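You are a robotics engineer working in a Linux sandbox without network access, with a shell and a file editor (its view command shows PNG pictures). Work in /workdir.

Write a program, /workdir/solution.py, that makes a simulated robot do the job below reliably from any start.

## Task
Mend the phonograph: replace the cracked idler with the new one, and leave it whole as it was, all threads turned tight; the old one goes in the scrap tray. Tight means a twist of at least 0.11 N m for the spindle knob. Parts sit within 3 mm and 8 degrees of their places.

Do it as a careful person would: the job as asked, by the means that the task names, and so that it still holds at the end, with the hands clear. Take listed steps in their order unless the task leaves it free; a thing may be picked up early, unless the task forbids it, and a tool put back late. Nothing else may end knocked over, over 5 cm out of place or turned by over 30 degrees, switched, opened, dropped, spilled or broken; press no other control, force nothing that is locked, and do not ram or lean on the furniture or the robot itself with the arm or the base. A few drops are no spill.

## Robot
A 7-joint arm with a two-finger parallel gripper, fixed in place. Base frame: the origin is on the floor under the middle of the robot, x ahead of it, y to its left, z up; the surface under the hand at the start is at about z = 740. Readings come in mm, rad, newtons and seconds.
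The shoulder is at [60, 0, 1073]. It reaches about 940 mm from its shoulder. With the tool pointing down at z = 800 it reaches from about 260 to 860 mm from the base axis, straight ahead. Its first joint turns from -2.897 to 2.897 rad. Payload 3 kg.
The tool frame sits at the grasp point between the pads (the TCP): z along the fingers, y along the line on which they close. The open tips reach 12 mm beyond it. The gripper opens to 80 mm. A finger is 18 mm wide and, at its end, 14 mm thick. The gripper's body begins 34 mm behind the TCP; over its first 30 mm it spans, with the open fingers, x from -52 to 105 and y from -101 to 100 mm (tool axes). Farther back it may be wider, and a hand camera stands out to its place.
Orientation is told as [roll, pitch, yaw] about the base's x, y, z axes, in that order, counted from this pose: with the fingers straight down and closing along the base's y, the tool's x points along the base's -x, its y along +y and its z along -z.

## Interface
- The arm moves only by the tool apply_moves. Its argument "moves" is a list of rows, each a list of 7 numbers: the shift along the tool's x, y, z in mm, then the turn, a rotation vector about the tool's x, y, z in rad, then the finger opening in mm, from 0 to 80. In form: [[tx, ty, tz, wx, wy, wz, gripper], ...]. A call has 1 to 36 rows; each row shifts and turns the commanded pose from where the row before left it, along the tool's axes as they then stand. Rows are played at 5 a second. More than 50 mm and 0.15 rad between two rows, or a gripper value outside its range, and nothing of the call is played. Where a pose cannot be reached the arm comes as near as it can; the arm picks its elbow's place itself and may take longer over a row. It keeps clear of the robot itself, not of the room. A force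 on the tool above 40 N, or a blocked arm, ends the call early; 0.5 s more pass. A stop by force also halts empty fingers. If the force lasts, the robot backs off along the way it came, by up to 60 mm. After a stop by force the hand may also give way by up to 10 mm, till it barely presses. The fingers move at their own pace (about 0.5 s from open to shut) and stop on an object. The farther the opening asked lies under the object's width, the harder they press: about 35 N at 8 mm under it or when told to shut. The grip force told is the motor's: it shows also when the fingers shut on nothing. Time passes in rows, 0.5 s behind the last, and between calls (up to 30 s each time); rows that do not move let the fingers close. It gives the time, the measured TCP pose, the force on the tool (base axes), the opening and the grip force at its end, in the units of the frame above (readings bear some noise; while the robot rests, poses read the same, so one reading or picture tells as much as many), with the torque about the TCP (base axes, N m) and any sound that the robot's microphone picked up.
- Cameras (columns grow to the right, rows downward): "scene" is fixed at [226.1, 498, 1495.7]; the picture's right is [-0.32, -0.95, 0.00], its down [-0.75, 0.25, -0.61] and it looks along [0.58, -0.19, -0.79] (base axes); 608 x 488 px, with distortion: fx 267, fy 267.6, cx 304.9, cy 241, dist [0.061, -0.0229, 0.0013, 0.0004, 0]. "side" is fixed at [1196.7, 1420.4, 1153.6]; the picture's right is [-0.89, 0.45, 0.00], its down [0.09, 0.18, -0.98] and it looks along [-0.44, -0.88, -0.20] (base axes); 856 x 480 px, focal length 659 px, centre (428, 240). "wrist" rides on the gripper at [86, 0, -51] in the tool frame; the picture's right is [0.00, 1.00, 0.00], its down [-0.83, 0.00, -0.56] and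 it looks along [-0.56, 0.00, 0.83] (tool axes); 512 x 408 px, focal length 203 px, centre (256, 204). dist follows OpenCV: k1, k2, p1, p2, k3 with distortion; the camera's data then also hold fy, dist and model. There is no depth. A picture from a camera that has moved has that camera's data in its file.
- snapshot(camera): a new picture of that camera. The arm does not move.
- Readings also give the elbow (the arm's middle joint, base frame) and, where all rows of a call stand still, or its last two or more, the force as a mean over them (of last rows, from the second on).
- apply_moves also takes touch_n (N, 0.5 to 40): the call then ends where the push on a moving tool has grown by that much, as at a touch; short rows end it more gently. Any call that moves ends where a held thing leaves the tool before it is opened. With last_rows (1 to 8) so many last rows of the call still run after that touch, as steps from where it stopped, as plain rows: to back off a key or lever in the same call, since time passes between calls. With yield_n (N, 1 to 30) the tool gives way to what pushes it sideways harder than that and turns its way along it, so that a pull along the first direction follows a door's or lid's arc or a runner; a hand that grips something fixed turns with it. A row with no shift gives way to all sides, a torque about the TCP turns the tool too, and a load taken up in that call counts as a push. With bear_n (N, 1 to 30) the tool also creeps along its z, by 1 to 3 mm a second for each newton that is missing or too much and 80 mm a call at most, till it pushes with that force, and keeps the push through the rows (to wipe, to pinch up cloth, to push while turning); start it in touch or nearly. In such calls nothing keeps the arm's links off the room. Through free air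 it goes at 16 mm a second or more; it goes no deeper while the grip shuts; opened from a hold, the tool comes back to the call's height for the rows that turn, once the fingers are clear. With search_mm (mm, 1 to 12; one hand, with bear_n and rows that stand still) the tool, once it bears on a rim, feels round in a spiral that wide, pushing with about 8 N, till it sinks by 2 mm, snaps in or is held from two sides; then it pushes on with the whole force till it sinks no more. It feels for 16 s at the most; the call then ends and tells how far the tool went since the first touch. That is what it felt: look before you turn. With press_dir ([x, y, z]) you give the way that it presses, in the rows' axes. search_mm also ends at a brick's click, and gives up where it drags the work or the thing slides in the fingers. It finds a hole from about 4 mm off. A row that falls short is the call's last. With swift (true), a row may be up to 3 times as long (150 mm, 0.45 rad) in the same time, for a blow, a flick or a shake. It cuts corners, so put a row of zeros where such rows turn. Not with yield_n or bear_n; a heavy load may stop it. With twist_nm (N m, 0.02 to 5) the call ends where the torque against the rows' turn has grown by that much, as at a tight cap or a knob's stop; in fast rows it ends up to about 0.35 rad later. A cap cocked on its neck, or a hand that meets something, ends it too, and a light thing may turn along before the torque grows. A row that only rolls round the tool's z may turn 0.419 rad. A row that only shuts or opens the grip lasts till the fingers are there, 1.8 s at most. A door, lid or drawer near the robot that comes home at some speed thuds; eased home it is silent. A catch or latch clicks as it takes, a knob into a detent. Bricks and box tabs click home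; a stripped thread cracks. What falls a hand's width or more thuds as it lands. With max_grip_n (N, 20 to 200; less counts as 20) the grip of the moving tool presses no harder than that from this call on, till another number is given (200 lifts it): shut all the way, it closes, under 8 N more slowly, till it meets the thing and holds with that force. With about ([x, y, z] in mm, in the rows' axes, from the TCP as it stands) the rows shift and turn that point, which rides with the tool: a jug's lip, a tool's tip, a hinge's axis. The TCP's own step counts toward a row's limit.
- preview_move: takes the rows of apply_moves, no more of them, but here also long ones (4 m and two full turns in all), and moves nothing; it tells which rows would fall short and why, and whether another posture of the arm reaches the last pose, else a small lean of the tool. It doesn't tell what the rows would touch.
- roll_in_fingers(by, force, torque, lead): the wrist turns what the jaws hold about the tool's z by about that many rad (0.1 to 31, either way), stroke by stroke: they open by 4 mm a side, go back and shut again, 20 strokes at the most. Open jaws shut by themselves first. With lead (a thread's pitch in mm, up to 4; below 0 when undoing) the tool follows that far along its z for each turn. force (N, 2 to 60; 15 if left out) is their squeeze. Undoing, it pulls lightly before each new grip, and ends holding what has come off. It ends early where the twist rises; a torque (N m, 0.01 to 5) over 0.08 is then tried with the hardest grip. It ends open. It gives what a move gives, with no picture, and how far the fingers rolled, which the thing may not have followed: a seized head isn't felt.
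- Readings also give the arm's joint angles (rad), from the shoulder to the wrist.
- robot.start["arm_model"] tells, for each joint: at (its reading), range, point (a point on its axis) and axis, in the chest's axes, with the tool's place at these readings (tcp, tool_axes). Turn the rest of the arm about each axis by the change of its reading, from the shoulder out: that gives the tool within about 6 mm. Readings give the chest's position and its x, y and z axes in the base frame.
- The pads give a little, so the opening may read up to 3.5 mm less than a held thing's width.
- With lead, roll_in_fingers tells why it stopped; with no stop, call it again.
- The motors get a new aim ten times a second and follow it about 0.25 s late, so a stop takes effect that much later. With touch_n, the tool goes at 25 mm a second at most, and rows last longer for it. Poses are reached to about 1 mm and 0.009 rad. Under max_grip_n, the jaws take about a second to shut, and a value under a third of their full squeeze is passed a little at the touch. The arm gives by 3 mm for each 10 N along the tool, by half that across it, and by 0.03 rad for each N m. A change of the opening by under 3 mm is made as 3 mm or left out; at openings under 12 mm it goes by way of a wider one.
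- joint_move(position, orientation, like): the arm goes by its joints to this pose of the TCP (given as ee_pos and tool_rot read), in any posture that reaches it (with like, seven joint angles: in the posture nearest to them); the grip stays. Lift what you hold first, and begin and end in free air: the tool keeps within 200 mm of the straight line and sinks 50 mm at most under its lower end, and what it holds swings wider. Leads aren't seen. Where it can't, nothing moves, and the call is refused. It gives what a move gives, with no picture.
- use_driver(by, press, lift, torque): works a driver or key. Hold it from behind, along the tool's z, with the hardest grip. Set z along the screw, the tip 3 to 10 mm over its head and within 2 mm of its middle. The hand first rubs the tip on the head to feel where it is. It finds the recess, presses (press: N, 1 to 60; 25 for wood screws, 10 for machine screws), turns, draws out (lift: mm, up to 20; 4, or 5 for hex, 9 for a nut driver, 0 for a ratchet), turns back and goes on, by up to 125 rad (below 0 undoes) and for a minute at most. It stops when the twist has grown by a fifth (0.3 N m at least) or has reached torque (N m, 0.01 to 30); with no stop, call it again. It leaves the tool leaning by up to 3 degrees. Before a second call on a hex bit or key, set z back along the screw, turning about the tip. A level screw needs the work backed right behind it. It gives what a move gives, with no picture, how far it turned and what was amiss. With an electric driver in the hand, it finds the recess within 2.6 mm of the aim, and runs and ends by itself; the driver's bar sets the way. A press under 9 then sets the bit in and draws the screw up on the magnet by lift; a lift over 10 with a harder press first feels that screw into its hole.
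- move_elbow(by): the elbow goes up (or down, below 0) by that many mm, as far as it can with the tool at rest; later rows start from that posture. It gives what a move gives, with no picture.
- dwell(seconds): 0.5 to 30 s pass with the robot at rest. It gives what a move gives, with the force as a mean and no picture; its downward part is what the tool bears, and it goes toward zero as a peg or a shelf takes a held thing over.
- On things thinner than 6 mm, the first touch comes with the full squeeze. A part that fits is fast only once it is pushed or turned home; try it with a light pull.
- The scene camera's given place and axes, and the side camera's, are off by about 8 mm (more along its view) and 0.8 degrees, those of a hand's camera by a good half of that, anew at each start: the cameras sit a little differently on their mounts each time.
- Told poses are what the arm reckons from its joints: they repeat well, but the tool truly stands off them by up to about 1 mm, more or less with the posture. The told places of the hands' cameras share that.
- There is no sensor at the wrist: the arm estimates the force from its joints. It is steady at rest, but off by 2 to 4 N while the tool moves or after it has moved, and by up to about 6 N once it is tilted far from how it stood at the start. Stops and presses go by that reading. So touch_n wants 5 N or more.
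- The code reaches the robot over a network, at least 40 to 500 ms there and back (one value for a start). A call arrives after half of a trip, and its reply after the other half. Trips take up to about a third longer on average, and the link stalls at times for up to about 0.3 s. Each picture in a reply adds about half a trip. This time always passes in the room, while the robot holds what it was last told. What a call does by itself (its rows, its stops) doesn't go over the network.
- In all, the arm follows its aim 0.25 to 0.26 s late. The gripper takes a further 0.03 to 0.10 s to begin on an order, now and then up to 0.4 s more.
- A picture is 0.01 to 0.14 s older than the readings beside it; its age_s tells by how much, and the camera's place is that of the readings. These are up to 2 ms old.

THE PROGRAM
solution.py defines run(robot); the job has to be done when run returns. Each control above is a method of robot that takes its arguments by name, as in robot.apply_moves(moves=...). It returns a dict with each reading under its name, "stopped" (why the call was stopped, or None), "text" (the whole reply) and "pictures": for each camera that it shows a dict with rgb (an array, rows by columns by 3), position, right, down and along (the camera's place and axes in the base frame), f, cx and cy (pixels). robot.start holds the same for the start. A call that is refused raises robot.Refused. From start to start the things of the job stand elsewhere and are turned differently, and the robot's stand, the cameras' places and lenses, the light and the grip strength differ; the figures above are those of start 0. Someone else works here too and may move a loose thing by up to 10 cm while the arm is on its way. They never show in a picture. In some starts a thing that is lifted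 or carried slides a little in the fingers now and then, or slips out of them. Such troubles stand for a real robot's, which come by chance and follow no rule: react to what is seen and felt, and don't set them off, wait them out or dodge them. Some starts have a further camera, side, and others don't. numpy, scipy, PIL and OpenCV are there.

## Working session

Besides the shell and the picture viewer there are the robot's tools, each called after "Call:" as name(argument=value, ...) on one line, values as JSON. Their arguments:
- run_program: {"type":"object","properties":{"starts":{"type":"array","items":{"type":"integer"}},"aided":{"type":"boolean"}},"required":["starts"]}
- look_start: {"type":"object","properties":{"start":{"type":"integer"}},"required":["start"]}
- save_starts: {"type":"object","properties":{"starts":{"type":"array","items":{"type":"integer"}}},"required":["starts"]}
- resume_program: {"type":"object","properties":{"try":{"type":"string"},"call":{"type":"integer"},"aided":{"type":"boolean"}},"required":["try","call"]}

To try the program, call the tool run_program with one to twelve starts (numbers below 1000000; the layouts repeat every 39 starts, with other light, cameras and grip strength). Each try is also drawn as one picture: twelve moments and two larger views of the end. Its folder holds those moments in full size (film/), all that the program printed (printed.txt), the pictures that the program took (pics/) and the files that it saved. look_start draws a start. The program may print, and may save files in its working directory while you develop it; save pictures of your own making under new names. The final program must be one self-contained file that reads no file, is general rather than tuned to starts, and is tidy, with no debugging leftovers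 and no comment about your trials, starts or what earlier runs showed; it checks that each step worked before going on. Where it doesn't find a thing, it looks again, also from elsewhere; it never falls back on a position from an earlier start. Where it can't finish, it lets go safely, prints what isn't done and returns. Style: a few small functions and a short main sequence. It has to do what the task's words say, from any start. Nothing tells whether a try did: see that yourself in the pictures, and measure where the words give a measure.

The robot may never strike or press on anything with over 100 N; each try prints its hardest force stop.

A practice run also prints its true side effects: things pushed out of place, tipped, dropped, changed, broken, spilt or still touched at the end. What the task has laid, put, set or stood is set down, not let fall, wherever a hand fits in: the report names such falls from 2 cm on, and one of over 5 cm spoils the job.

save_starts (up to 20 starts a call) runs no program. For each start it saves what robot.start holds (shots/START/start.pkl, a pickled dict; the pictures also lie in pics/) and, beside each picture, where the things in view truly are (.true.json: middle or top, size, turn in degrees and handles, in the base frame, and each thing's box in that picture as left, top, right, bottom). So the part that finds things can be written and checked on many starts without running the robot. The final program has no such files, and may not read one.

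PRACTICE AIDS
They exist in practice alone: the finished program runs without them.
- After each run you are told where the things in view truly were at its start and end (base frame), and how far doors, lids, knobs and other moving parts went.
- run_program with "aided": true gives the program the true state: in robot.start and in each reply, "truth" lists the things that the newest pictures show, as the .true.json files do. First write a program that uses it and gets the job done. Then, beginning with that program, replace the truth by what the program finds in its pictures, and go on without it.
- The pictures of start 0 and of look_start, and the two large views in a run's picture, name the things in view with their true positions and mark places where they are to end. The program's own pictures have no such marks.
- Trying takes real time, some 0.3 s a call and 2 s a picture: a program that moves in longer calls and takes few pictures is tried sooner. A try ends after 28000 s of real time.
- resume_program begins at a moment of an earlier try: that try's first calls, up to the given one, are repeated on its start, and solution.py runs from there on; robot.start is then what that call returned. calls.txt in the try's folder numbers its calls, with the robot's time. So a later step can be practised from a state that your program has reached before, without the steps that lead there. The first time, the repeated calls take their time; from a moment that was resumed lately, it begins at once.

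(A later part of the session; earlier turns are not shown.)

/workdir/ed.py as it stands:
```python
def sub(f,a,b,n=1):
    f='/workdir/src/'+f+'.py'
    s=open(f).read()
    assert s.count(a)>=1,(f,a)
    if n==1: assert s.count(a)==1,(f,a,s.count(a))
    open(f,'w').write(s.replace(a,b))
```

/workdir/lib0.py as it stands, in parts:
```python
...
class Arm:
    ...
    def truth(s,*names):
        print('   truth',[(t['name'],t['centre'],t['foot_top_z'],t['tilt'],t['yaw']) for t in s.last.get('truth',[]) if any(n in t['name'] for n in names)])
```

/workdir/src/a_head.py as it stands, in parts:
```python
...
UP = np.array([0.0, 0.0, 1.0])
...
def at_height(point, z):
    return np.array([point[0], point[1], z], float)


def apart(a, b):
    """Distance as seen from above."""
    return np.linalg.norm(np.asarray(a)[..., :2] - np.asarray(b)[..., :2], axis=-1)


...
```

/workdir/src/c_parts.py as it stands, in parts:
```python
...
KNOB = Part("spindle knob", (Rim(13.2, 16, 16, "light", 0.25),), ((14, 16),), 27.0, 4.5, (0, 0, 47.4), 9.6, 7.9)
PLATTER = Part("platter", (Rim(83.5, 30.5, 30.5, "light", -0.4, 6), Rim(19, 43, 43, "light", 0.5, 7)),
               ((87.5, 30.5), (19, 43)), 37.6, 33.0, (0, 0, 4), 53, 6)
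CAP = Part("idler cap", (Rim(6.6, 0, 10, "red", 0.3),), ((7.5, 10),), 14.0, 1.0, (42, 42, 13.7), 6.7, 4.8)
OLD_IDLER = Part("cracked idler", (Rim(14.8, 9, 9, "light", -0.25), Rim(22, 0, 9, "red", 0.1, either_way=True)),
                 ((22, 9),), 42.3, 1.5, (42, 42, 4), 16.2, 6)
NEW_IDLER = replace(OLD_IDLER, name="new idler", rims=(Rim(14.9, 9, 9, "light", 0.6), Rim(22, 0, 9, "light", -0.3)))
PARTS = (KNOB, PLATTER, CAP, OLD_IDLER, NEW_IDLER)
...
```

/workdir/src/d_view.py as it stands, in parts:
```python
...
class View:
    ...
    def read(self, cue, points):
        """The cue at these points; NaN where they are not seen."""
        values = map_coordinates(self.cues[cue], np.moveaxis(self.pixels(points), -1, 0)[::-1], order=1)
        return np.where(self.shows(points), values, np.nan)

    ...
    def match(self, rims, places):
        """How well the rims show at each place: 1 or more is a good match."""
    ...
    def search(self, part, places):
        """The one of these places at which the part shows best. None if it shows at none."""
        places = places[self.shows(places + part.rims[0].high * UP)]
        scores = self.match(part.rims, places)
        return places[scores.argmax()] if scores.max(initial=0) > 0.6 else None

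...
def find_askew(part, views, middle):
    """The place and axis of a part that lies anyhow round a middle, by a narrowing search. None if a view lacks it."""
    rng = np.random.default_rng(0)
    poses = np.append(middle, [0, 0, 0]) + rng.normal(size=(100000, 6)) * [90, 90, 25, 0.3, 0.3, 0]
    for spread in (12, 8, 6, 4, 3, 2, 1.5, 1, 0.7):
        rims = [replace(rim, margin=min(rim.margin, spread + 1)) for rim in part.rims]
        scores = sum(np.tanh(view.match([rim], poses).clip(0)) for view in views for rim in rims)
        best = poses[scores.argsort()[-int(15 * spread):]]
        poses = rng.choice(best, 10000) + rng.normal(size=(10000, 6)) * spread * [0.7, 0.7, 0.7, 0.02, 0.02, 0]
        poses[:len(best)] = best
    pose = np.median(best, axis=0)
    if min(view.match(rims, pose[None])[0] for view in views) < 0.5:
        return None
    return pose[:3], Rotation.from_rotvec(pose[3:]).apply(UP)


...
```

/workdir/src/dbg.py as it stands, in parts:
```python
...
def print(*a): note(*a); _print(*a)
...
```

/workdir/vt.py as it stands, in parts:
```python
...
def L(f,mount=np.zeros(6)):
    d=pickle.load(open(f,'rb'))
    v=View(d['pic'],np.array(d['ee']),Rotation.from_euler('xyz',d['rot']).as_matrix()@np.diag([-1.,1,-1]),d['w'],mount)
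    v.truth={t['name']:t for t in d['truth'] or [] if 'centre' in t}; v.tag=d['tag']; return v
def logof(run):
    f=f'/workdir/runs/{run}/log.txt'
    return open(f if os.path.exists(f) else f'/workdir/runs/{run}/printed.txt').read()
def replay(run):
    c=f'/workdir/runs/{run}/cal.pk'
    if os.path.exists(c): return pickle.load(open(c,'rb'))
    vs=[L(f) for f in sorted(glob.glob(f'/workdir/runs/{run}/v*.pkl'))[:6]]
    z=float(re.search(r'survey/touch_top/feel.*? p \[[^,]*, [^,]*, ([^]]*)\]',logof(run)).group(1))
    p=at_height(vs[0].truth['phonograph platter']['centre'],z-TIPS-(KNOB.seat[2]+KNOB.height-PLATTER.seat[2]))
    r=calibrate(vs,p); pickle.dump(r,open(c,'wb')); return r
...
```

Call:
run_program(starts=[120,121,122,123,124,125], aided=true)

```text
start 120: the program ran to its end; ended at 872 s after 400 calls; force stops 0; side effects: none; picture: runs/045_start120/film.png
truly, at the start (base frame, mm): phonograph case middle [731.0, 181.0, 797.0], turned 94.0 degrees; new idler middle [767.0, 385.0, 753.0], turned 90.0 degrees; phonograph platter middle [729.0, 141.0, 814.0], turned 94.0 degrees; spindle knob middle [729.0, 141.0, 844.0], turned 94.0 degrees; scrap tray top [697.0, 505.0, 753.0], turned 90.0 degrees; phonograph leaflet middle [472.0, 175.0, 873.0], turned 90.0 degrees
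truly, at the end (base frame, mm): phonograph case middle [732.0, 181.0, 797.0], turned 94.0 degrees; new idler middle [768.0, 186.0, 797.0], turned -89.0 degrees; phonograph platter middle [730.0, 141.0, 814.0], turned 84.0 degrees; spindle knob middle [730.0, 141.0, 844.0], turned -28.0 degrees; cracked idler middle [698.0, 505.0, 757.0], turned -12.0 degrees; scrap tray top [697.0, 505.0, 753.0], turned 90.0 degrees; project board middle [737.0, 175.0, 744.0], turned 90.0 degrees; phonograph leaflet middle [472.0, 175.0, 873.0], turned 90.0 degrees; scrap tray middle [697.0, 505.0, 761.0], turned 90.0 degrees; red t-shirt middle [514.0, -86.0, 626.0], its own corners (two of the hem, then the upper outer ends) [[582.0, -84.0, 597.0], [523.0, -88.0, 596.0], [481.0, 12.0, 596.0], [568.0, -161.0, 596.0]], the middle of its top edge [413.0, -76.0, 597.0], 20% lying open
DROP cracked idler 10 [775.6, 179.6, 921.5] {'centre': [777.0, 179.0, 806.0], 'yaw': 87.0, 'tilt': 40, 'foot_top_z': [783.0, 830.0]}
the cracked idler slipped out of the fingers; trying again
the new idler slipped out of the fingers; trying again
DROP new idler 12 [769.3, 173.4, 862.3] {'centre': [770.0, 172.0, 805.0], 'yaw': 150.0, 'tilt': 36, 'foot_top_z': [783.0, 827.0]}
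the new idler slipped out of the fingers; trying again
the new idler slipped out of the fingers; trying again
DROP platter 5 [734.3, 142.1, 930.2] {'centre': [748.0, 149.0, 835.0], 'yaw': 95.0, 'tilt': 17, 'foot_top_z': [781.0, 890.0]}
the platter slipped out of the fingers; trying again
The phonograph is mended.

start 121: the program ran to its end; ended at 487 s after 223 calls; force stops 0; side effects: none; picture: runs/045_start121/film.png
truly, at the start (base frame, mm): phonograph case middle [704.0, 187.0, 797.0], turned 83.0 degrees; new idler middle [717.0, 385.0, 753.0], turned 90.0 degrees; phonograph platter middle [694.0, 148.0, 814.0], turned 83.0 degrees; spindle knob middle [694.0, 148.0, 844.0], turned 83.0 degrees; scrap tray top [647.0, 505.0, 753.0], turned 90.0 degrees; phonograph leaflet middle [422.0, 175.0, 873.0], turned 90.0 degrees; project board middle [687.0, 175.0, 744.0], turned 90.0 degrees
truly, at the end (base frame, mm): phonograph case middle [704.0, 187.0, 797.0], turned 83.0 degrees; new idler middle [717.0, 385.0, 753.0], turned 90.0 degrees; phonograph platter middle [740.0, -129.0, 770.0], turned 85.0 degrees; idler cap middle [739.0, 103.0, 794.0], turned 78.0 degrees; spindle knob middle [679.0, -19.0, 757.0], turned -6.0 degrees; cracked idler middle [742.0, 193.0, 808.0], turned 89.0 degrees; scrap tray top [647.0, 505.0, 753.0], turned 90.0 degrees; scrap tray middle [647.0, 505.0, 761.0], turned 90.0 degrees; project board middle [687.0, 175.0, 744.0], turned 90.0 degrees; phonograph leaflet middle [422.0, 175.0, 873.0], turned 90.0 degrees
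DROP cracked idler 6 [736.3, 189.0, 905.0] {'centre': [742.0, 193.0, 808.0], 'yaw': 89.0, 'tilt': 50, 'foot_top_z': [785.0, 832.0]}
the cracked idler slipped out of the fingers; trying again
the cracked idler is not to be seen; trying again
the cracked idler is not to be seen; trying again
the cracked idler is not to be seen; trying again
the cracked idler is not to be seen; giving up
Not done: put the cracked idler in the scrap tray; fit the new idler; press the cap home; put the platter back; screw the knob on tight.

start 122: the program ran to its end; ended at 530 s after 223 calls; force stops 0; side effects: none; picture: runs/045_start122/film.png
truly, at the start (base frame, mm): phonograph case middle [622.0, 240.0, 797.0], turned 84.0 degrees; new idler middle [667.0, 435.0, 753.0], turned 90.0 degrees; phonograph platter middle [613.0, 200.0, 814.0], turned 84.0 degrees; spindle knob middle [613.0, 200.0, 844.0], turned 84.0 degrees; scrap tray top [597.0, 555.0, 753.0], turned 90.0 degrees; phonograph leaflet middle [372.0, 225.0, 873.0], turned 90.0 degrees
truly, at the end (base frame, mm): phonograph case middle [621.0, 239.0, 797.0], turned 84.0 degrees; new idler middle [667.0, 435.0, 753.0], turned 90.0 degrees; phonograph platter middle [700.0, -54.0, 770.0], turned 88.0 degrees; idler cap middle [662.0, 154.0, 794.0], turned 79.0 degrees; spindle knob middle [604.0, 32.0, 757.0], turned -10.0 degrees; cracked idler middle [671.0, 236.0, 806.0], turned 93.0 degrees; scrap tray top [597.0, 555.0, 753.0], turned 90.0 degrees; scrap tray middle [597.0, 555.0, 761.0], turned 90.0 degrees; project board middle [637.0, 225.0, 744.0], turned 90.0 degrees; phonograph leaflet middle [372.0, 225.0, 873.0], turned 90.0 degrees
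DROP cracked idler 5 [654.8, 241.1, 904.7] {'centre': [671.0, 236.0, 806.0], 'yaw': 93.0, 'tilt': 38, 'foot_top_z': [785.0, 826.0]}
the cracked idler slipped out of the fingers; trying again
the cracked idler is not to be seen; trying again
the cracked idler is not to be seen; trying again
the cracked idler is not to be seen; trying again
the cracked idler is not to be seen; giving up
Not done: put the cracked idler in the scrap tray; fit the new idler; press the cap home; put the platter back; screw the knob on tight.

start 123: the program ran to its end; ended at 600 s after 364 calls; force stops 0; side effects: none; picture: runs/045_start123/film.png
truly, at the start (base frame, mm): phonograph case middle [610.0, 197.0, 797.0], turned 88.0 degrees; new idler middle [667.0, 385.0, 753.0], turned 90.0 degrees; phonograph platter middle [603.0, 157.0, 814.0], turned 88.0 degrees; spindle knob middle [603.0, 157.0, 844.0], turned 88.0 degrees; scrap tray top [597.0, 505.0, 753.0], turned 90.0 degrees; phonograph leaflet middle [372.0, 175.0, 873.0], turned 90.0 degrees; scrap tray middle [597.0, 505.0, 761.0], turned 90.0 degrees
truly, at the end (base frame, mm): phonograph case middle [609.0, 197.0, 797.0], turned 87.0 degrees; new idler middle [646.0, 197.0, 797.0], turned 130.0 degrees; phonograph platter middle [603.0, 157.0, 814.0], turned 124.0 degrees; spindle knob middle [602.0, 157.0, 844.0], turned -30.0 degrees; cracked idler middle [595.0, 505.0, 757.0], turned 29.0 degrees; scrap tray top [597.0, 505.0, 753.0], turned 90.0 degrees; project board middle [637.0, 175.0, 744.0], turned 90.0 degrees; phonograph leaflet middle [372.0, 175.0, 873.0], turned 90.0 degrees; scrap tray middle [597.0, 505.0, 761.0], turned 90.0 degrees
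DROP cracked idler 12 [641.2, 207.7, 904.8] {'centre': [639.0, 211.0, 806.0], 'yaw': 79.0, 'tilt': 37, 'foot_top_z': [787.0, 824.0]}
the cracked idler slipped out of the fingers; trying again
DROP new idler 10 [643.5, 209.8, 862.2] {'centre': [644.0, 212.0, 805.0], 'yaw': -170.0, 'tilt': 36, 'foot_top_z': [787.0, 824.0]}
the new idler slipped out of the fingers; trying again
the new idler slipped out of the fingers; trying again
DROP platter 8 [611.4, 153.1, 930.5] {'centre': [625.0, 153.0, 835.0], 'yaw': 101.0, 'tilt': 17, 'foot_top_z': [781.0, 889.0]}
the platter slipped out of the fingers; trying again
The phonograph is mended.

start 124: the program ran to its end; ended at 652 s after 385 calls; force stops 0; side effects: none; picture: runs/045_start124/film.png
truly, at the start (base frame, mm): phonograph case middle [626.0, 230.0, 797.0], turned 96.0 degrees; new idler middle [667.0, 435.0, 753.0], turned 90.0 degrees; phonograph platter middle [625.0, 190.0, 814.0], turned 96.0 degrees; spindle knob middle [625.0, 190.0, 844.0], turned 96.0 degrees; scrap tray top [597.0, 555.0, 753.0], turned 90.0 degrees; phonograph leaflet middle [372.0, 225.0, 873.0], turned 90.0 degrees; project board middle [637.0, 225.0, 744.0], turned 90.0 degrees
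truly, at the end (base frame, mm): phonograph case middle [625.0, 230.0, 797.0], turned 95.0 degrees; new idler middle [662.0, 235.0, 797.0], turned 69.0 degrees; phonograph platter middle [624.0, 190.0, 814.0], turned 90.0 degrees; spindle knob middle [624.0, 190.0, 844.0], turned -23.0 degrees; cracked idler middle [596.0, 554.0, 757.0], turned 163.0 degrees; scrap tray top [597.0, 555.0, 753.0], turned 90.0 degrees; project board middle [637.0, 225.0, 744.0], turned 90.0 degrees; phonograph leaflet middle [372.0, 225.0, 873.0], turned 90.0 degrees; scrap tray middle [597.0, 555.0, 761.0], turned 90.0 degrees
DROP cracked idler 5 [663.1, 240.6, 905.4] {'centre': [665.0, 245.0, 808.0], 'yaw': 104.0, 'tilt': 49, 'foot_top_z': [784.0, 832.0]}
the cracked idler slipped out of the fingers; trying again
the cracked idler did not come to stand; trying again
the new idler slipped out of the fingers; trying again
DROP new idler 7 [662.0, 228.3, 862.5] {'centre': [662.0, 226.0, 807.0], 'yaw': -180.0, 'tilt': 45, 'foot_top_z': [786.0, 829.0]}
the new idler slipped out of the fingers; trying again
DROP platter 9 [615.6, 187.7, 930.5] {'centre': [606.0, 184.0, 836.0], 'yaw': 91.0, 'tilt': 17, 'foot_top_z': [781.0, 890.0]}
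the platter slipped out of the fingers; trying again
The phonograph is mended.

start 125: the program ran to its end; ended at 754 s after 374 calls; force stops 0; side effects: none; picture: runs/045_start125/film.png
truly, at the start (base frame, mm): phonograph case middle [635.0, 285.0, 797.0], turned 99.0 degrees; new idler middle [667.0, 485.0, 753.0], turned 90.0 degrees; phonograph platter middle [636.0, 245.0, 814.0], turned 99.0 degrees; spindle knob middle [636.0, 245.0, 844.0], turned 99.0 degrees; scrap tray top [597.0, 605.0, 753.0], turned 90.0 degrees; phonograph leaflet middle [372.0, 275.0, 873.0], turned 90.0 degrees; project board middle [637.0, 275.0, 744.0], turned 90.0 degrees
truly, at the end (base frame, mm): phonograph case middle [634.0, 285.0, 797.0], turned 99.0 degrees; new idler middle [671.0, 293.0, 797.0], turned 70.0 degrees; phonograph platter middle [561.0, 229.0, 818.0], turned 120.0 degrees; idler cap middle [671.0, 293.0, 808.0], turned 98.0 degrees; spindle knob middle [667.0, 81.0, 757.0], turned 13.0 degrees; cracked idler middle [597.0, 606.0, 757.0], turned -153.0 degrees; scrap tray top [597.0, 605.0, 753.0], turned 90.0 degrees; project board middle [637.0, 275.0, 744.0], turned 90.0 degrees; phonograph leaflet middle [370.0, 275.0, 873.0], turned 90.0 degrees
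DROP cracked idler 13 [656.5, 295.3, 917.6] {'centre': [656.0, 301.0, 808.0], 'yaw': 91.0, 'tilt': 44, 'foot_top_z': [788.0, 827.0]}
the cracked idler slipped out of the fingers; trying again
DROP new idler 10 [666.0, 284.4, 861.3] {'centre': [668.0, 281.0, 806.0], 'yaw': -179.0, 'tilt': 41, 'foot_top_z': [785.0, 828.0]}
the new idler slipped out of the fingers; trying again
the new idler did not come to stand; trying again
DROP platter 5 [631.4, 247.4, 930.4] {'centre': [561.0, 229.0, 818.0], 'yaw': 120.0, 'tilt': 17, 'foot_top_z': [764.0, 873.0]}
the platter slipped out of the fingers; trying again
the platter is not to be seen; trying again
the platter is not to be seen; trying again
the platter is not to be seen; trying again
the platter is not to be seen; giving up
Not done: put the platter back; screw the knob on tight.
```

```bash
cd /workdir && cat t14.py vt.py vm.py; for s in 121 122 125; do echo == $s; grep -n -E "snapshot|trying|giving" runs/045_start$s/log.txt | sed -E "s/persist\///" | tail -42 | head -14 | cut -c1-100; done
```

```text
exec(open('/workdir/vt.py').read())
src=open('/workdir/src/d_view.py').read(); src=src[src.index('def find_askew'):src.index('def calibrate')]
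exec(src[:src.index('    if min(view.match')]+'    return pose,[float(v.match(rims,pose[None])[0].round(2)) for v in views],[float(v.match(part.rims,pose[None])[0].round(2)) for v in views]\n')
names={PLATTER:'phonograph platter',OLD_IDLER:'cracked idler',NEW_IDLER:'new idler',KNOB:'spindle knob',CAP:'idler cap'}
def job(a):
    run,fa,fb,k=a; part=PARTS[k]; m=replay(run)[0]; vs=[L(fa,m),L(fb,m)]
    t=vs[0].truth.get(names[part]) or vs[1].truth.get(names[part])
    pose,s1,s2=find_askew(part,vs,at_height(vs[0].tcp,789))
    c=pose[:3]+Rotation.from_rotvec(pose[3:]).apply(UP)*part.height/2
    err=np.linalg.norm(c-t['centre']) if t else 999
    return (part.name,run[-7:],fa[-7:-4],round(err,1),round(apart(vs[0].tcp,t['centre'])) if t else None,t and t['tilt'],round(np.degrees(np.linalg.norm(pose[3:]))),min(s1),min(s2))
jobs=[]
for run in ('028_start85','028_start86','028_start87','032_start93'):
    fs=sorted(glob.glob(f'runs/{run}/v*.pkl')); ds=[pickle.load(open(f,'rb')) for f in fs]; n=0; replay(run)
    for i in range(len(fs)-1):
        if 'seek' in ds[i]['tag'] and 'seek' in ds[i+1]['tag'] and apart(ds[i]['ee'],ds[i+1]['ee'])<10 and n<4:
            n+=1; jobs+=[(run,fs[i],fs[i+1],k) for k in range(5)]
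from multiprocessing import Pool
with Pool(os.cpu_count()) as p: res=p.map(job,jobs)
for r in sorted(res,key=lambda r:(r[0],r[3])):
    if r[3]<8 or r[7]>0.3 or (r[4] or 999)<130: print(*r)
import pickle,glob,time,re,os
exec(''.join(open(f'/workdir/src/{n}.py').read() for n in ('a_head','b_arm','c_parts','d_view','e_bench')))
def L(f,mount=np.zeros(6)):
    d=pickle.load(open(f,'rb'))
    v=View(d['pic'],np.array(d['ee']),Rotation.from_euler('xyz',d['rot']).as_matrix()@np.diag([-1.,1,-1]),d['w'],mount)
    v.truth={t['name']:t for t in d['truth'] or [] if 'centre' in t}; v.tag=d['tag']; return v
def logof(run):
    f=f'/workdir/runs/{run}/log.txt'
    return open(f if os.path.exists(f) else f'/workdir/runs/{run}/printed.txt').read()
def replay(run):
    c=f'/workdir/runs/{run}/cal.pk'
    if os.path.exists(c): return pickle.load(open(c,'rb'))
    vs=[L(f) for f in sorted(glob.glob(f'/workdir/runs/{run}/v*.pkl'))[:6]]
    z=float(re.search(r'survey/touch_top/feel.*? p \[[^,]*, [^,]*, ([^]]*)\]',logof(run)).group(1))
    p=at_height(vs[0].truth['phonograph platter']['centre'],z-TIPS-(KNOB.seat[2]+KNOB.height-PLATTER.seat[2]))
    r=calibrate(vs,p); pickle.dump(r,open(c,'wb')); return r
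RUNS=[f'019_start{s}' for s in (10,22,0,1,3,9,17,24,32,5,13,30)]+['018_start20']
import sys,cv2,numpy as np,pickle
out=sys.argv[1]; cols=int(sys.argv[2]); sc=float(sys.argv[3]); fs=sys.argv[4:]
ims=[]
for f in fs:
    i=pickle.load(open(f,'rb'))['pic']['rgb'][:,:,::-1].copy()
    i=cv2.resize(i,None,fx=sc,fy=sc,interpolation=cv2.INTER_CUBIC if sc>1 else cv2.INTER_AREA)
    cv2.putText(i,f.split('start')[-1][:-4],(4,i.shape[0]-8),0,.5,(255,0,255),2); ims.append(i)
while len(ims)%cols: ims.append(ims[0]*0)
cv2.imwrite(out,np.vstack([np.hstack(ims[i:i+cols]) for i in range(0,len(ims),cols)]))
== 121
102:102 scrap/take/approach/inspect/look snapshot
113:the cracked idler slipped out of the fingers; trying again
117:118 lookouts/look snapshot
119:120 scrap/take/approach/seek/lookouts/look snapshot
122:123 scrap/take/approach/seek/lookouts/look snapshot
125:126 scrap/take/approach/seek/lookouts/look snapshot
128:129 scrap/take/approach/seek/lookouts/look snapshot
131:132 scrap/take/approach/seek/lookouts/look snapshot
134:135 scrap/take/approach/seek/lookouts/look snapshot
137:138 scrap/take/approach/seek/lookouts/look snapshot
140:141 scrap/take/approach/seek/lookouts/look snapshot
141:the cracked idler is not to be seen; trying again
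145:145 lookouts/look snapshot
147:147 scrap/take/approach/seek/lookouts/look snapshot
== 122
102:102 scrap/take/approach/inspect/look snapshot
113:the cracked idler slipped out of the fingers; trying again
117:118 lookouts/look snapshot
119:120 scrap/take/approach/seek/lookouts/look snapshot
122:123 scrap/take/approach/seek/lookouts/look snapshot
125:126 scrap/take/approach/seek/lookouts/look snapshot
128:129 scrap/take/approach/seek/lookouts/look snapshot
131:132 scrap/take/approach/seek/lookouts/look snapshot
134:135 scrap/take/approach/seek/lookouts/look snapshot
137:138 scrap/take/approach/seek/lookouts/look snapshot
140:141 scrap/take/approach/seek/lookouts/look snapshot
141:the cracked idler is not to be seen; trying again
145:145 lookouts/look snapshot
147:147 scrap/take/approach/seek/lookouts/look snapshot
== 125
251:252 put_on/take/approach/inspect/look snapshot
264:the platter slipped out of the fingers; trying again
267:269 lookouts/look snapshot
269:271 put_on/take/approach/seek/lookouts/look snapshot
272:274 put_on/take/approach/seek/lookouts/look snapshot
275:277 put_on/take/approach/seek/lookouts/look snapshot
278:280 put_on/take/approach/seek/lookouts/look snapshot
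281:283 put_on/take/approach/seek/lookouts/look snapshot
284:286 put_on/take/approach/seek/lookouts/look snapshot
287:289 put_on/take/approach/seek/lookouts/look snapshot
290:292 put_on/take/approach/seek/lookouts/look snapshot
291:the platter is not to be seen; trying again
295:296 lookouts/look snapshot
297:298 put_on/take/approach/seek/lookouts/look snapshot
```

```bash
cd /workdir && python vm.py m_a.png 2 1.5 runs/045_start121/v120.pkl runs/045_start121/v123.pkl runs/045_start122/v120.pkl runs/045_start122/v123.pkl runs/045_start125/v271.pkl runs/045_start125/v274.pkl
```

```text
(no output)
```

View /workdir/m_a.png

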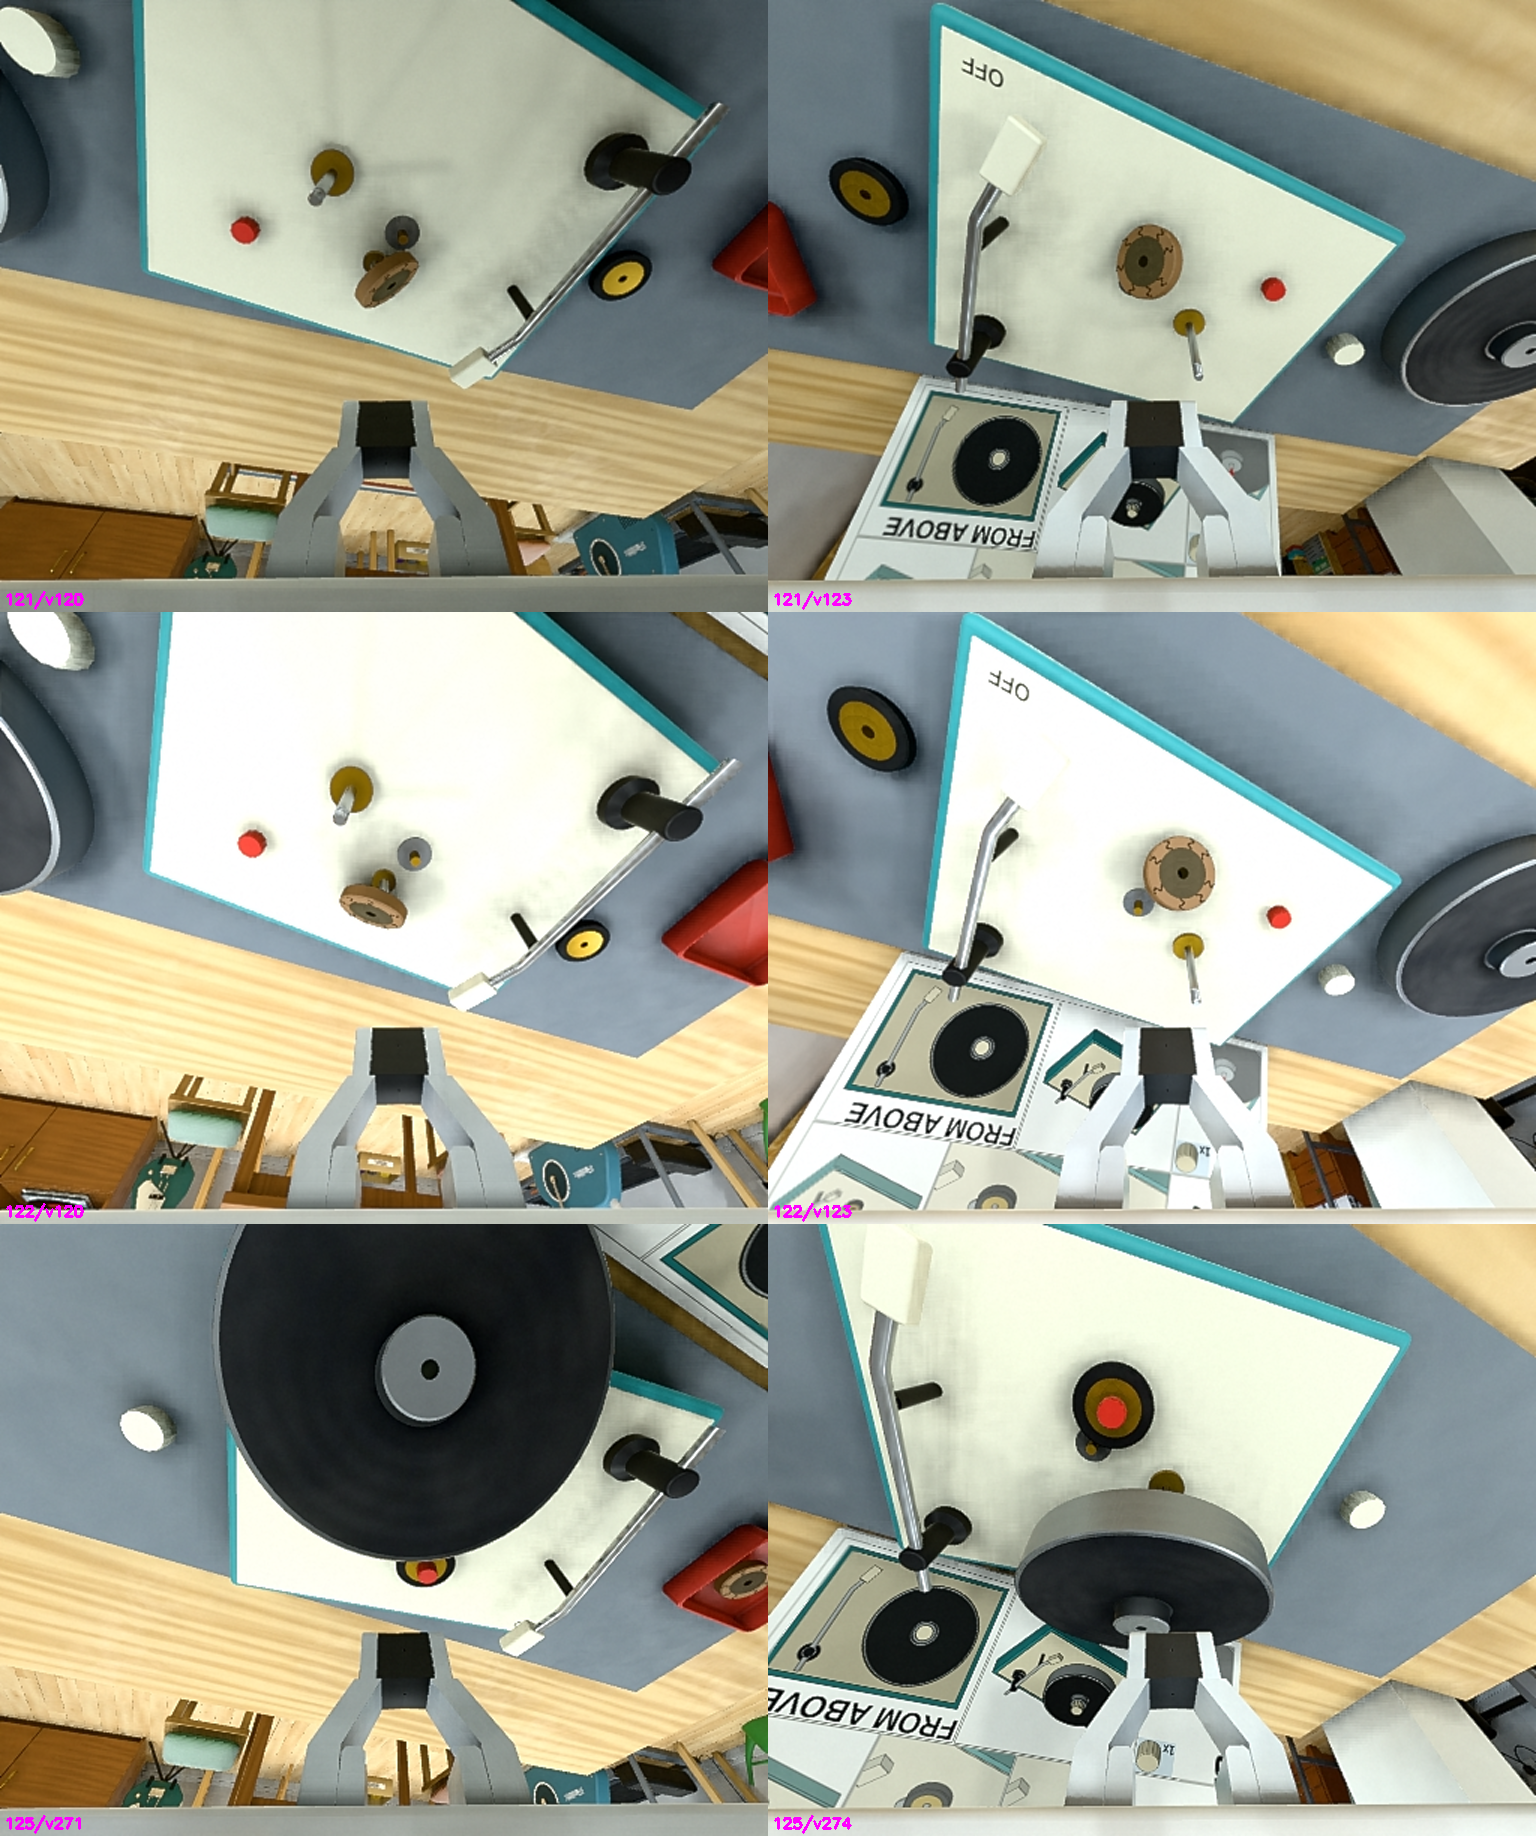

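```bash
cd /workdir && cat > t15.py <<'E'
exec(open('/workdir/vt.py').read())
import sys
src=open('/workdir/src/d_view.py').read(); src=src[src.index('def find_askew'):src.index('def calibrate')]
exec(src[:src.index('    pose = np.median')]+'    pose = np.median(best, axis=0)\n    return pose,[[float(v.match([r],pose[None])[0].round(2)) for r in rims] for v in views]\n')
names={PLATTER:'phonograph platter',OLD_IDLER:'cracked idler',NEW_IDLER:'new idler',KNOB:'spindle knob',CAP:'idler cap'}
def job(a):
    run,fa,fb,k=a; part=PARTS[k]; m=replay(run)[0]; vs=[L(fa,m),L(fb,m)]
    t=vs[0].truth.get(names[part]) or vs[1].truth.get(names[part])
    pose,s=find_askew(part,vs,at_height(vs[0].tcp,789))
    c=pose[:3]+Rotation.from_rotvec(pose[3:]).apply(UP)*part.height/2
    err=np.linalg.norm(c-t['centre']) if t else 999
    return (part.name,run[-7:],fa[-7:-4],'err',round(err,1),'off',round(apart(vs[0].tcp,t['centre'])) if t else None,'tilt',t and t['tilt'],round(np.degrees(np.linalg.norm(pose[3:]))),s)
jobs=[]
for run in sorted(os.path.basename(p) for p in glob.glob('runs/045_*')):
    log=logof(run).split('\n'); replay(run); k=None; n=0; pend=None
    for l in log:
        m=re.match(r'the (.*) slipped',l)
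        if m: k=[p.name for p in PARTS].index(m.group(1)); n=0; pend=None
        m=re.match(r'(\d+) .*seek/lookouts/look snapshot',l)
        if m and k is not None:
            f=f'runs/{run}/v{int(m.group(1)):03d}.pkl'
            if pend is None: pend=f
            else:
                if n<3: jobs.append((run,pend,f,k))
                n+=1; pend=None
from multiprocessing import Pool
with Pool(os.cpu_count()) as p: res=p.map(job,jobs)
for r in res: print(*r)
E
time python t15.py
```

```text
cracked idler tart120 125 err 1.0 off 2 tilt 40 43 [[1.25, 0.51], [1.33, 0.8]]
new idler tart120 178 err 1.3 off 13 tilt 0 2 [[1.94, 3.2], [2.0, 3.25]]
new idler tart120 205 err 1.3 off 1 tilt 36 36 [[1.55, 2.56], [1.84, 2.25]]
new idler tart120 237 err 1.8 off 104 tilt 180 1 [[2.25, 3.57], [1.42, 2.11]]
platter tart120 300 err 0.9 off 16 tilt 17 17 [[2.29, 1.74], [2.35, 2.04]]
cracked idler tart121 120 err 0.4 off 6 tilt 50 51 [[0.85, 0.36], [1.57, 0.92]]
cracked idler tart121 126 err 15.6 off 60 tilt 50 39 [[0.25, 0.08], [1.22, 0.77]]
cracked idler tart121 132 err 142.0 off 250 tilt 50 8 [[3.74, 0.02], [3.73, 0.01]]
cracked idler tart122 120 err 2.3 off 16 tilt 38 39 [[1.08, 0.43], [1.63, 0.88]]
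cracked idler tart122 126 err 2.1 off 40 tilt 38 38 [[0.83, 0.24], [1.52, 0.92]]
cracked idler tart122 132 err 221.1 off 248 tilt 38 61 [[1.5, 0.02], [1.38, 0.01]]
cracked idler tart123 120 err 1.2 off 4 tilt 37 39 [[1.12, 0.69], [1.71, 0.86]]
new idler tart123 181 err 0.6 off 2 tilt 36 34 [[1.4, 1.89], [1.69, 2.62]]
new idler tart123 201 err 1.4 off 11 tilt 0 1 [[1.71, 3.07], [1.73, 2.97]]
platter tart123 267 err 1.3 off 13 tilt 17 17 [[1.63, 1.41], [1.96, 2.16]]
cracked idler tart124 122 err 1.1 off 4 tilt 49 50 [[0.97, 0.55], [1.62, 0.94]]
cracked idler tart124 148 err 0.9 off 1 tilt 0 4 [[1.67, 1.01], [2.07, 0.95]]
new idler tart124 185 err 0.6 off 1 tilt 0 0 [[1.85, 3.56], [1.85, 3.45]]
new idler tart124 213 err 1.1 off 3 tilt 45 44 [[1.98, 3.99], [1.92, 2.72]]
platter tart124 289 err 0.7 off 11 tilt 17 17 [[2.29, 2.58], [2.07, 2.71]]
cracked idler tart125 122 err 1.9 off 6 tilt 44 45 [[0.82, 0.66], [1.78, 0.84]]
new idler tart125 182 err 0.8 off 4 tilt 41 41 [[2.33, 4.12], [1.56, 2.3]]
new idler tart125 211 err 1.0 off 1 tilt 0 1 [[2.07, 4.14], [2.24, 4.14]]
platter tart125 271 err 1.9 off 72 tilt 17 16 [[2.55, 3.43], [2.08, 0.0]]
platter tart125 277 err 4.1 off 85 tilt 17 18 [[0.0, 1.14], [1.66, 0.0]]
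platter tart125 283 err 1.6 off 227 tilt 17 17 [[0.0, 0.0], [1.36, 1.17]]
real	1m21.982s
user	2m8.511s
sys	0m21.270s
```

```bash
cd /workdir && python - <<'E'
from ed import sub
sub('d_view','''    pose = np.median(best, axis=0)
    if min(view.match(rims, pose[None])[0] for view in views) < 0.5:
        return None
    return pose[:3], Rotation.from_rotvec(pose[3:]).apply(UP)
''','''    pose = np.median(best, axis=0)
    return (pose[:3], Rotation.from_rotvec(pose[3:]).apply(UP)) if scores.max() > 0.62 else None
''')
sub('d_view','''        scores = sum(np.tanh(view.match([rim], poses).clip(0)) for view in views for rim in rims)
''','''        scores = np.tanh([view.match([rim], poses).clip(0) for view in views for rim in rims]).mean(0)
''')
sub('d_view','''by a narrowing search. None if a view lacks it.''','''by a narrowing search. None if it doesn't show.''')
E
cat > t16.py <<'E'
exec(open('/workdir/vt.py').read())
import sys
src=open('/workdir/src/d_view.py').read(); src=src[src.index('def find_askew'):src.index('def calibrate')]
exec(src[:src.index('    pose = np.median')]+'    pose = np.median(best, axis=0)\n    return pose,round(scores.max(),2),[[float(v.match([r],pose[None])[0].round(2)) for r in rims] for v in views]\n')
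names={PLATTER:'phonograph platter',OLD_IDLER:'cracked idler',NEW_IDLER:'new idler',KNOB:'spindle knob',CAP:'idler cap'}
def job(a):
    run,fa,fb,k=a; part=PARTS[k]; m=replay(run)[0]; vs=[L(fa,m),L(fb,m)]
    t=vs[0].truth.get(names[part]) or vs[1].truth.get(names[part])
    pose,sc,s=find_askew(part,vs,at_height(vs[0].tcp,789))
    c=pose[:3]+Rotation.from_rotvec(pose[3:]).apply(UP)*part.height/2
    err=np.linalg.norm(c-t['centre']) if t else 999
    return (part.name,run[-7:],fa[-7:-4],'err',round(err,1),'off',round(apart(vs[0].tcp,t['centre'])) if t else None,'tilt',t and t['tilt'],round(np.degrees(np.linalg.norm(pose[3:]))),sc,s)
jobs=[]
for run in sorted(os.path.basename(p) for p in glob.glob('runs/04[45]_*')):
    log=logof(run).split('\n'); replay(run); k=None; n=0; pend=None
    for l in log:
        m=re.match(r'the (.*) slipped',l)
        if m: k=[p.name for p in PARTS].index(m.group(1)); n=0; pend=None
        m=re.match(r'(\d+) .*seek/lookouts/look snapshot',l)
        if m and k is not None:
            f=f'runs/{run}/v{int(m.group(1)):03d}.pkl'
            if pend is None: pend=f
            else:
                if n<4: jobs+=[(run,pend,f,j) for j in (1,3,4)]
                n+=1; pend=None
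from multiprocessing import Pool
with Pool(os.cpu_count()) as p: res=p.map(job,jobs)
pickle.dump(res,open('t16.pkl','wb'))
print(len(res))
print('wrong, highest scores')
for r in sorted([r for r in res if r[4]>5],key=lambda r:-r[10])[:12]: print(*r)
print('right or near, lowest scores')
for r in sorted([r for r in res if (r[6] or 999)<90],key=lambda r:r[10])[:12]: print(*r)
E
time python t16.py
```

```text
165
wrong, highest scores
new idler tart123 120 err 6.7 off 179 tilt 0 0 0.87 [[0.99, 1.1], [1.74, 2.22]]
cracked idler tart114 090 err 999 off None tilt None 19 0.52 [[3.92, 0.04], [3.1, 0.02]]
cracked idler tart120 300 err 236.1 off 365 tilt 0 28 0.52 [[3.92, 0.02], [2.5, 0.05]]
cracked idler tart124 289 err 235.4 off 368 tilt 0 28 0.52 [[3.81, 0.01], [4.06, 0.05]]
cracked idler tart115 090 err 999 off None tilt None 59 0.51 [[3.29, 0.01], [3.37, 0.02]]
cracked idler tart116 089 err 999 off None tilt None 63 0.51 [[3.4, 0.01], [3.03, 0.02]]
cracked idler tart119 090 err 999 off None tilt None 45 0.51 [[3.46, 0.02], [3.69, 0.01]]
cracked idler tart119 111 err 999 off None tilt None 61 0.51 [[2.91, 0.01], [2.08, 0.05]]
cracked idler tart120 205 err 233.6 off 339 tilt 0 58 0.51 [[3.47, 0.02], [3.05, 0.04]]
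cracked idler tart120 237 err 237.4 off 327 tilt 0 28 0.51 [[3.04, 0.01], [2.57, 0.02]]
cracked idler tart121 132 err 142.0 off 250 tilt 50 8 0.51 [[3.74, 0.02], [3.73, 0.01]]
new idler tart121 138 err 406.1 off 469 tilt 0 11 0.51 [[1.42, 0.1], [1.28, 0.17]]
right or near, lowest scores
new idler tart120 300 err 213.2 off 56 tilt 180 6 0.37 [[0.75, 0.08], [0.78, 0.1]]
new idler tart123 267 err 82.0 off 56 tilt 0 35 0.38 [[-0.24, 0.14], [1.55, 0.53]]
cracked idler tart121 126 err 15.6 off 60 tilt 50 39 0.45 [[0.25, 0.08], [1.22, 0.77]]
new idler tart124 289 err 117.2 off 67 tilt 0 39 0.45 [[1.92, 0.69], [0.2, -0.14]]
cracked idler tart122 126 err 2.1 off 40 tilt 38 38 0.64 [[0.83, 0.24], [1.52, 0.92]]
cracked idler tart121 120 err 0.4 off 6 tilt 50 51 0.67 [[0.85, 0.36], [1.57, 0.92]]
platter tart125 277 err 4.1 off 85 tilt 17 18 0.69 [[0.0, 1.14], [1.66, 0.0]]
cracked idler tart122 120 err 2.3 off 16 tilt 38 39 0.7 [[1.08, 0.43], [1.63, 0.88]]
cracked idler tart120 125 err 1.0 off 2 tilt 40 43 0.72 [[1.25, 0.51], [1.33, 0.8]]
cracked idler tart125 122 err 1.9 off 6 tilt 44 45 0.72 [[0.82, 0.66], [1.78, 0.84]]
cracked idler tart113 118 err 1.3 off 47 tilt 0 4 0.73 [[1.4, 0.8], [1.65, 0.45]]
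cracked idler tart124 122 err 1.1 off 4 tilt 49 50 0.73 [[0.97, 0.55], [1.62, 0.94]]
real	7m13.855s
user	12m13.815s
sys	2m3.123s
```

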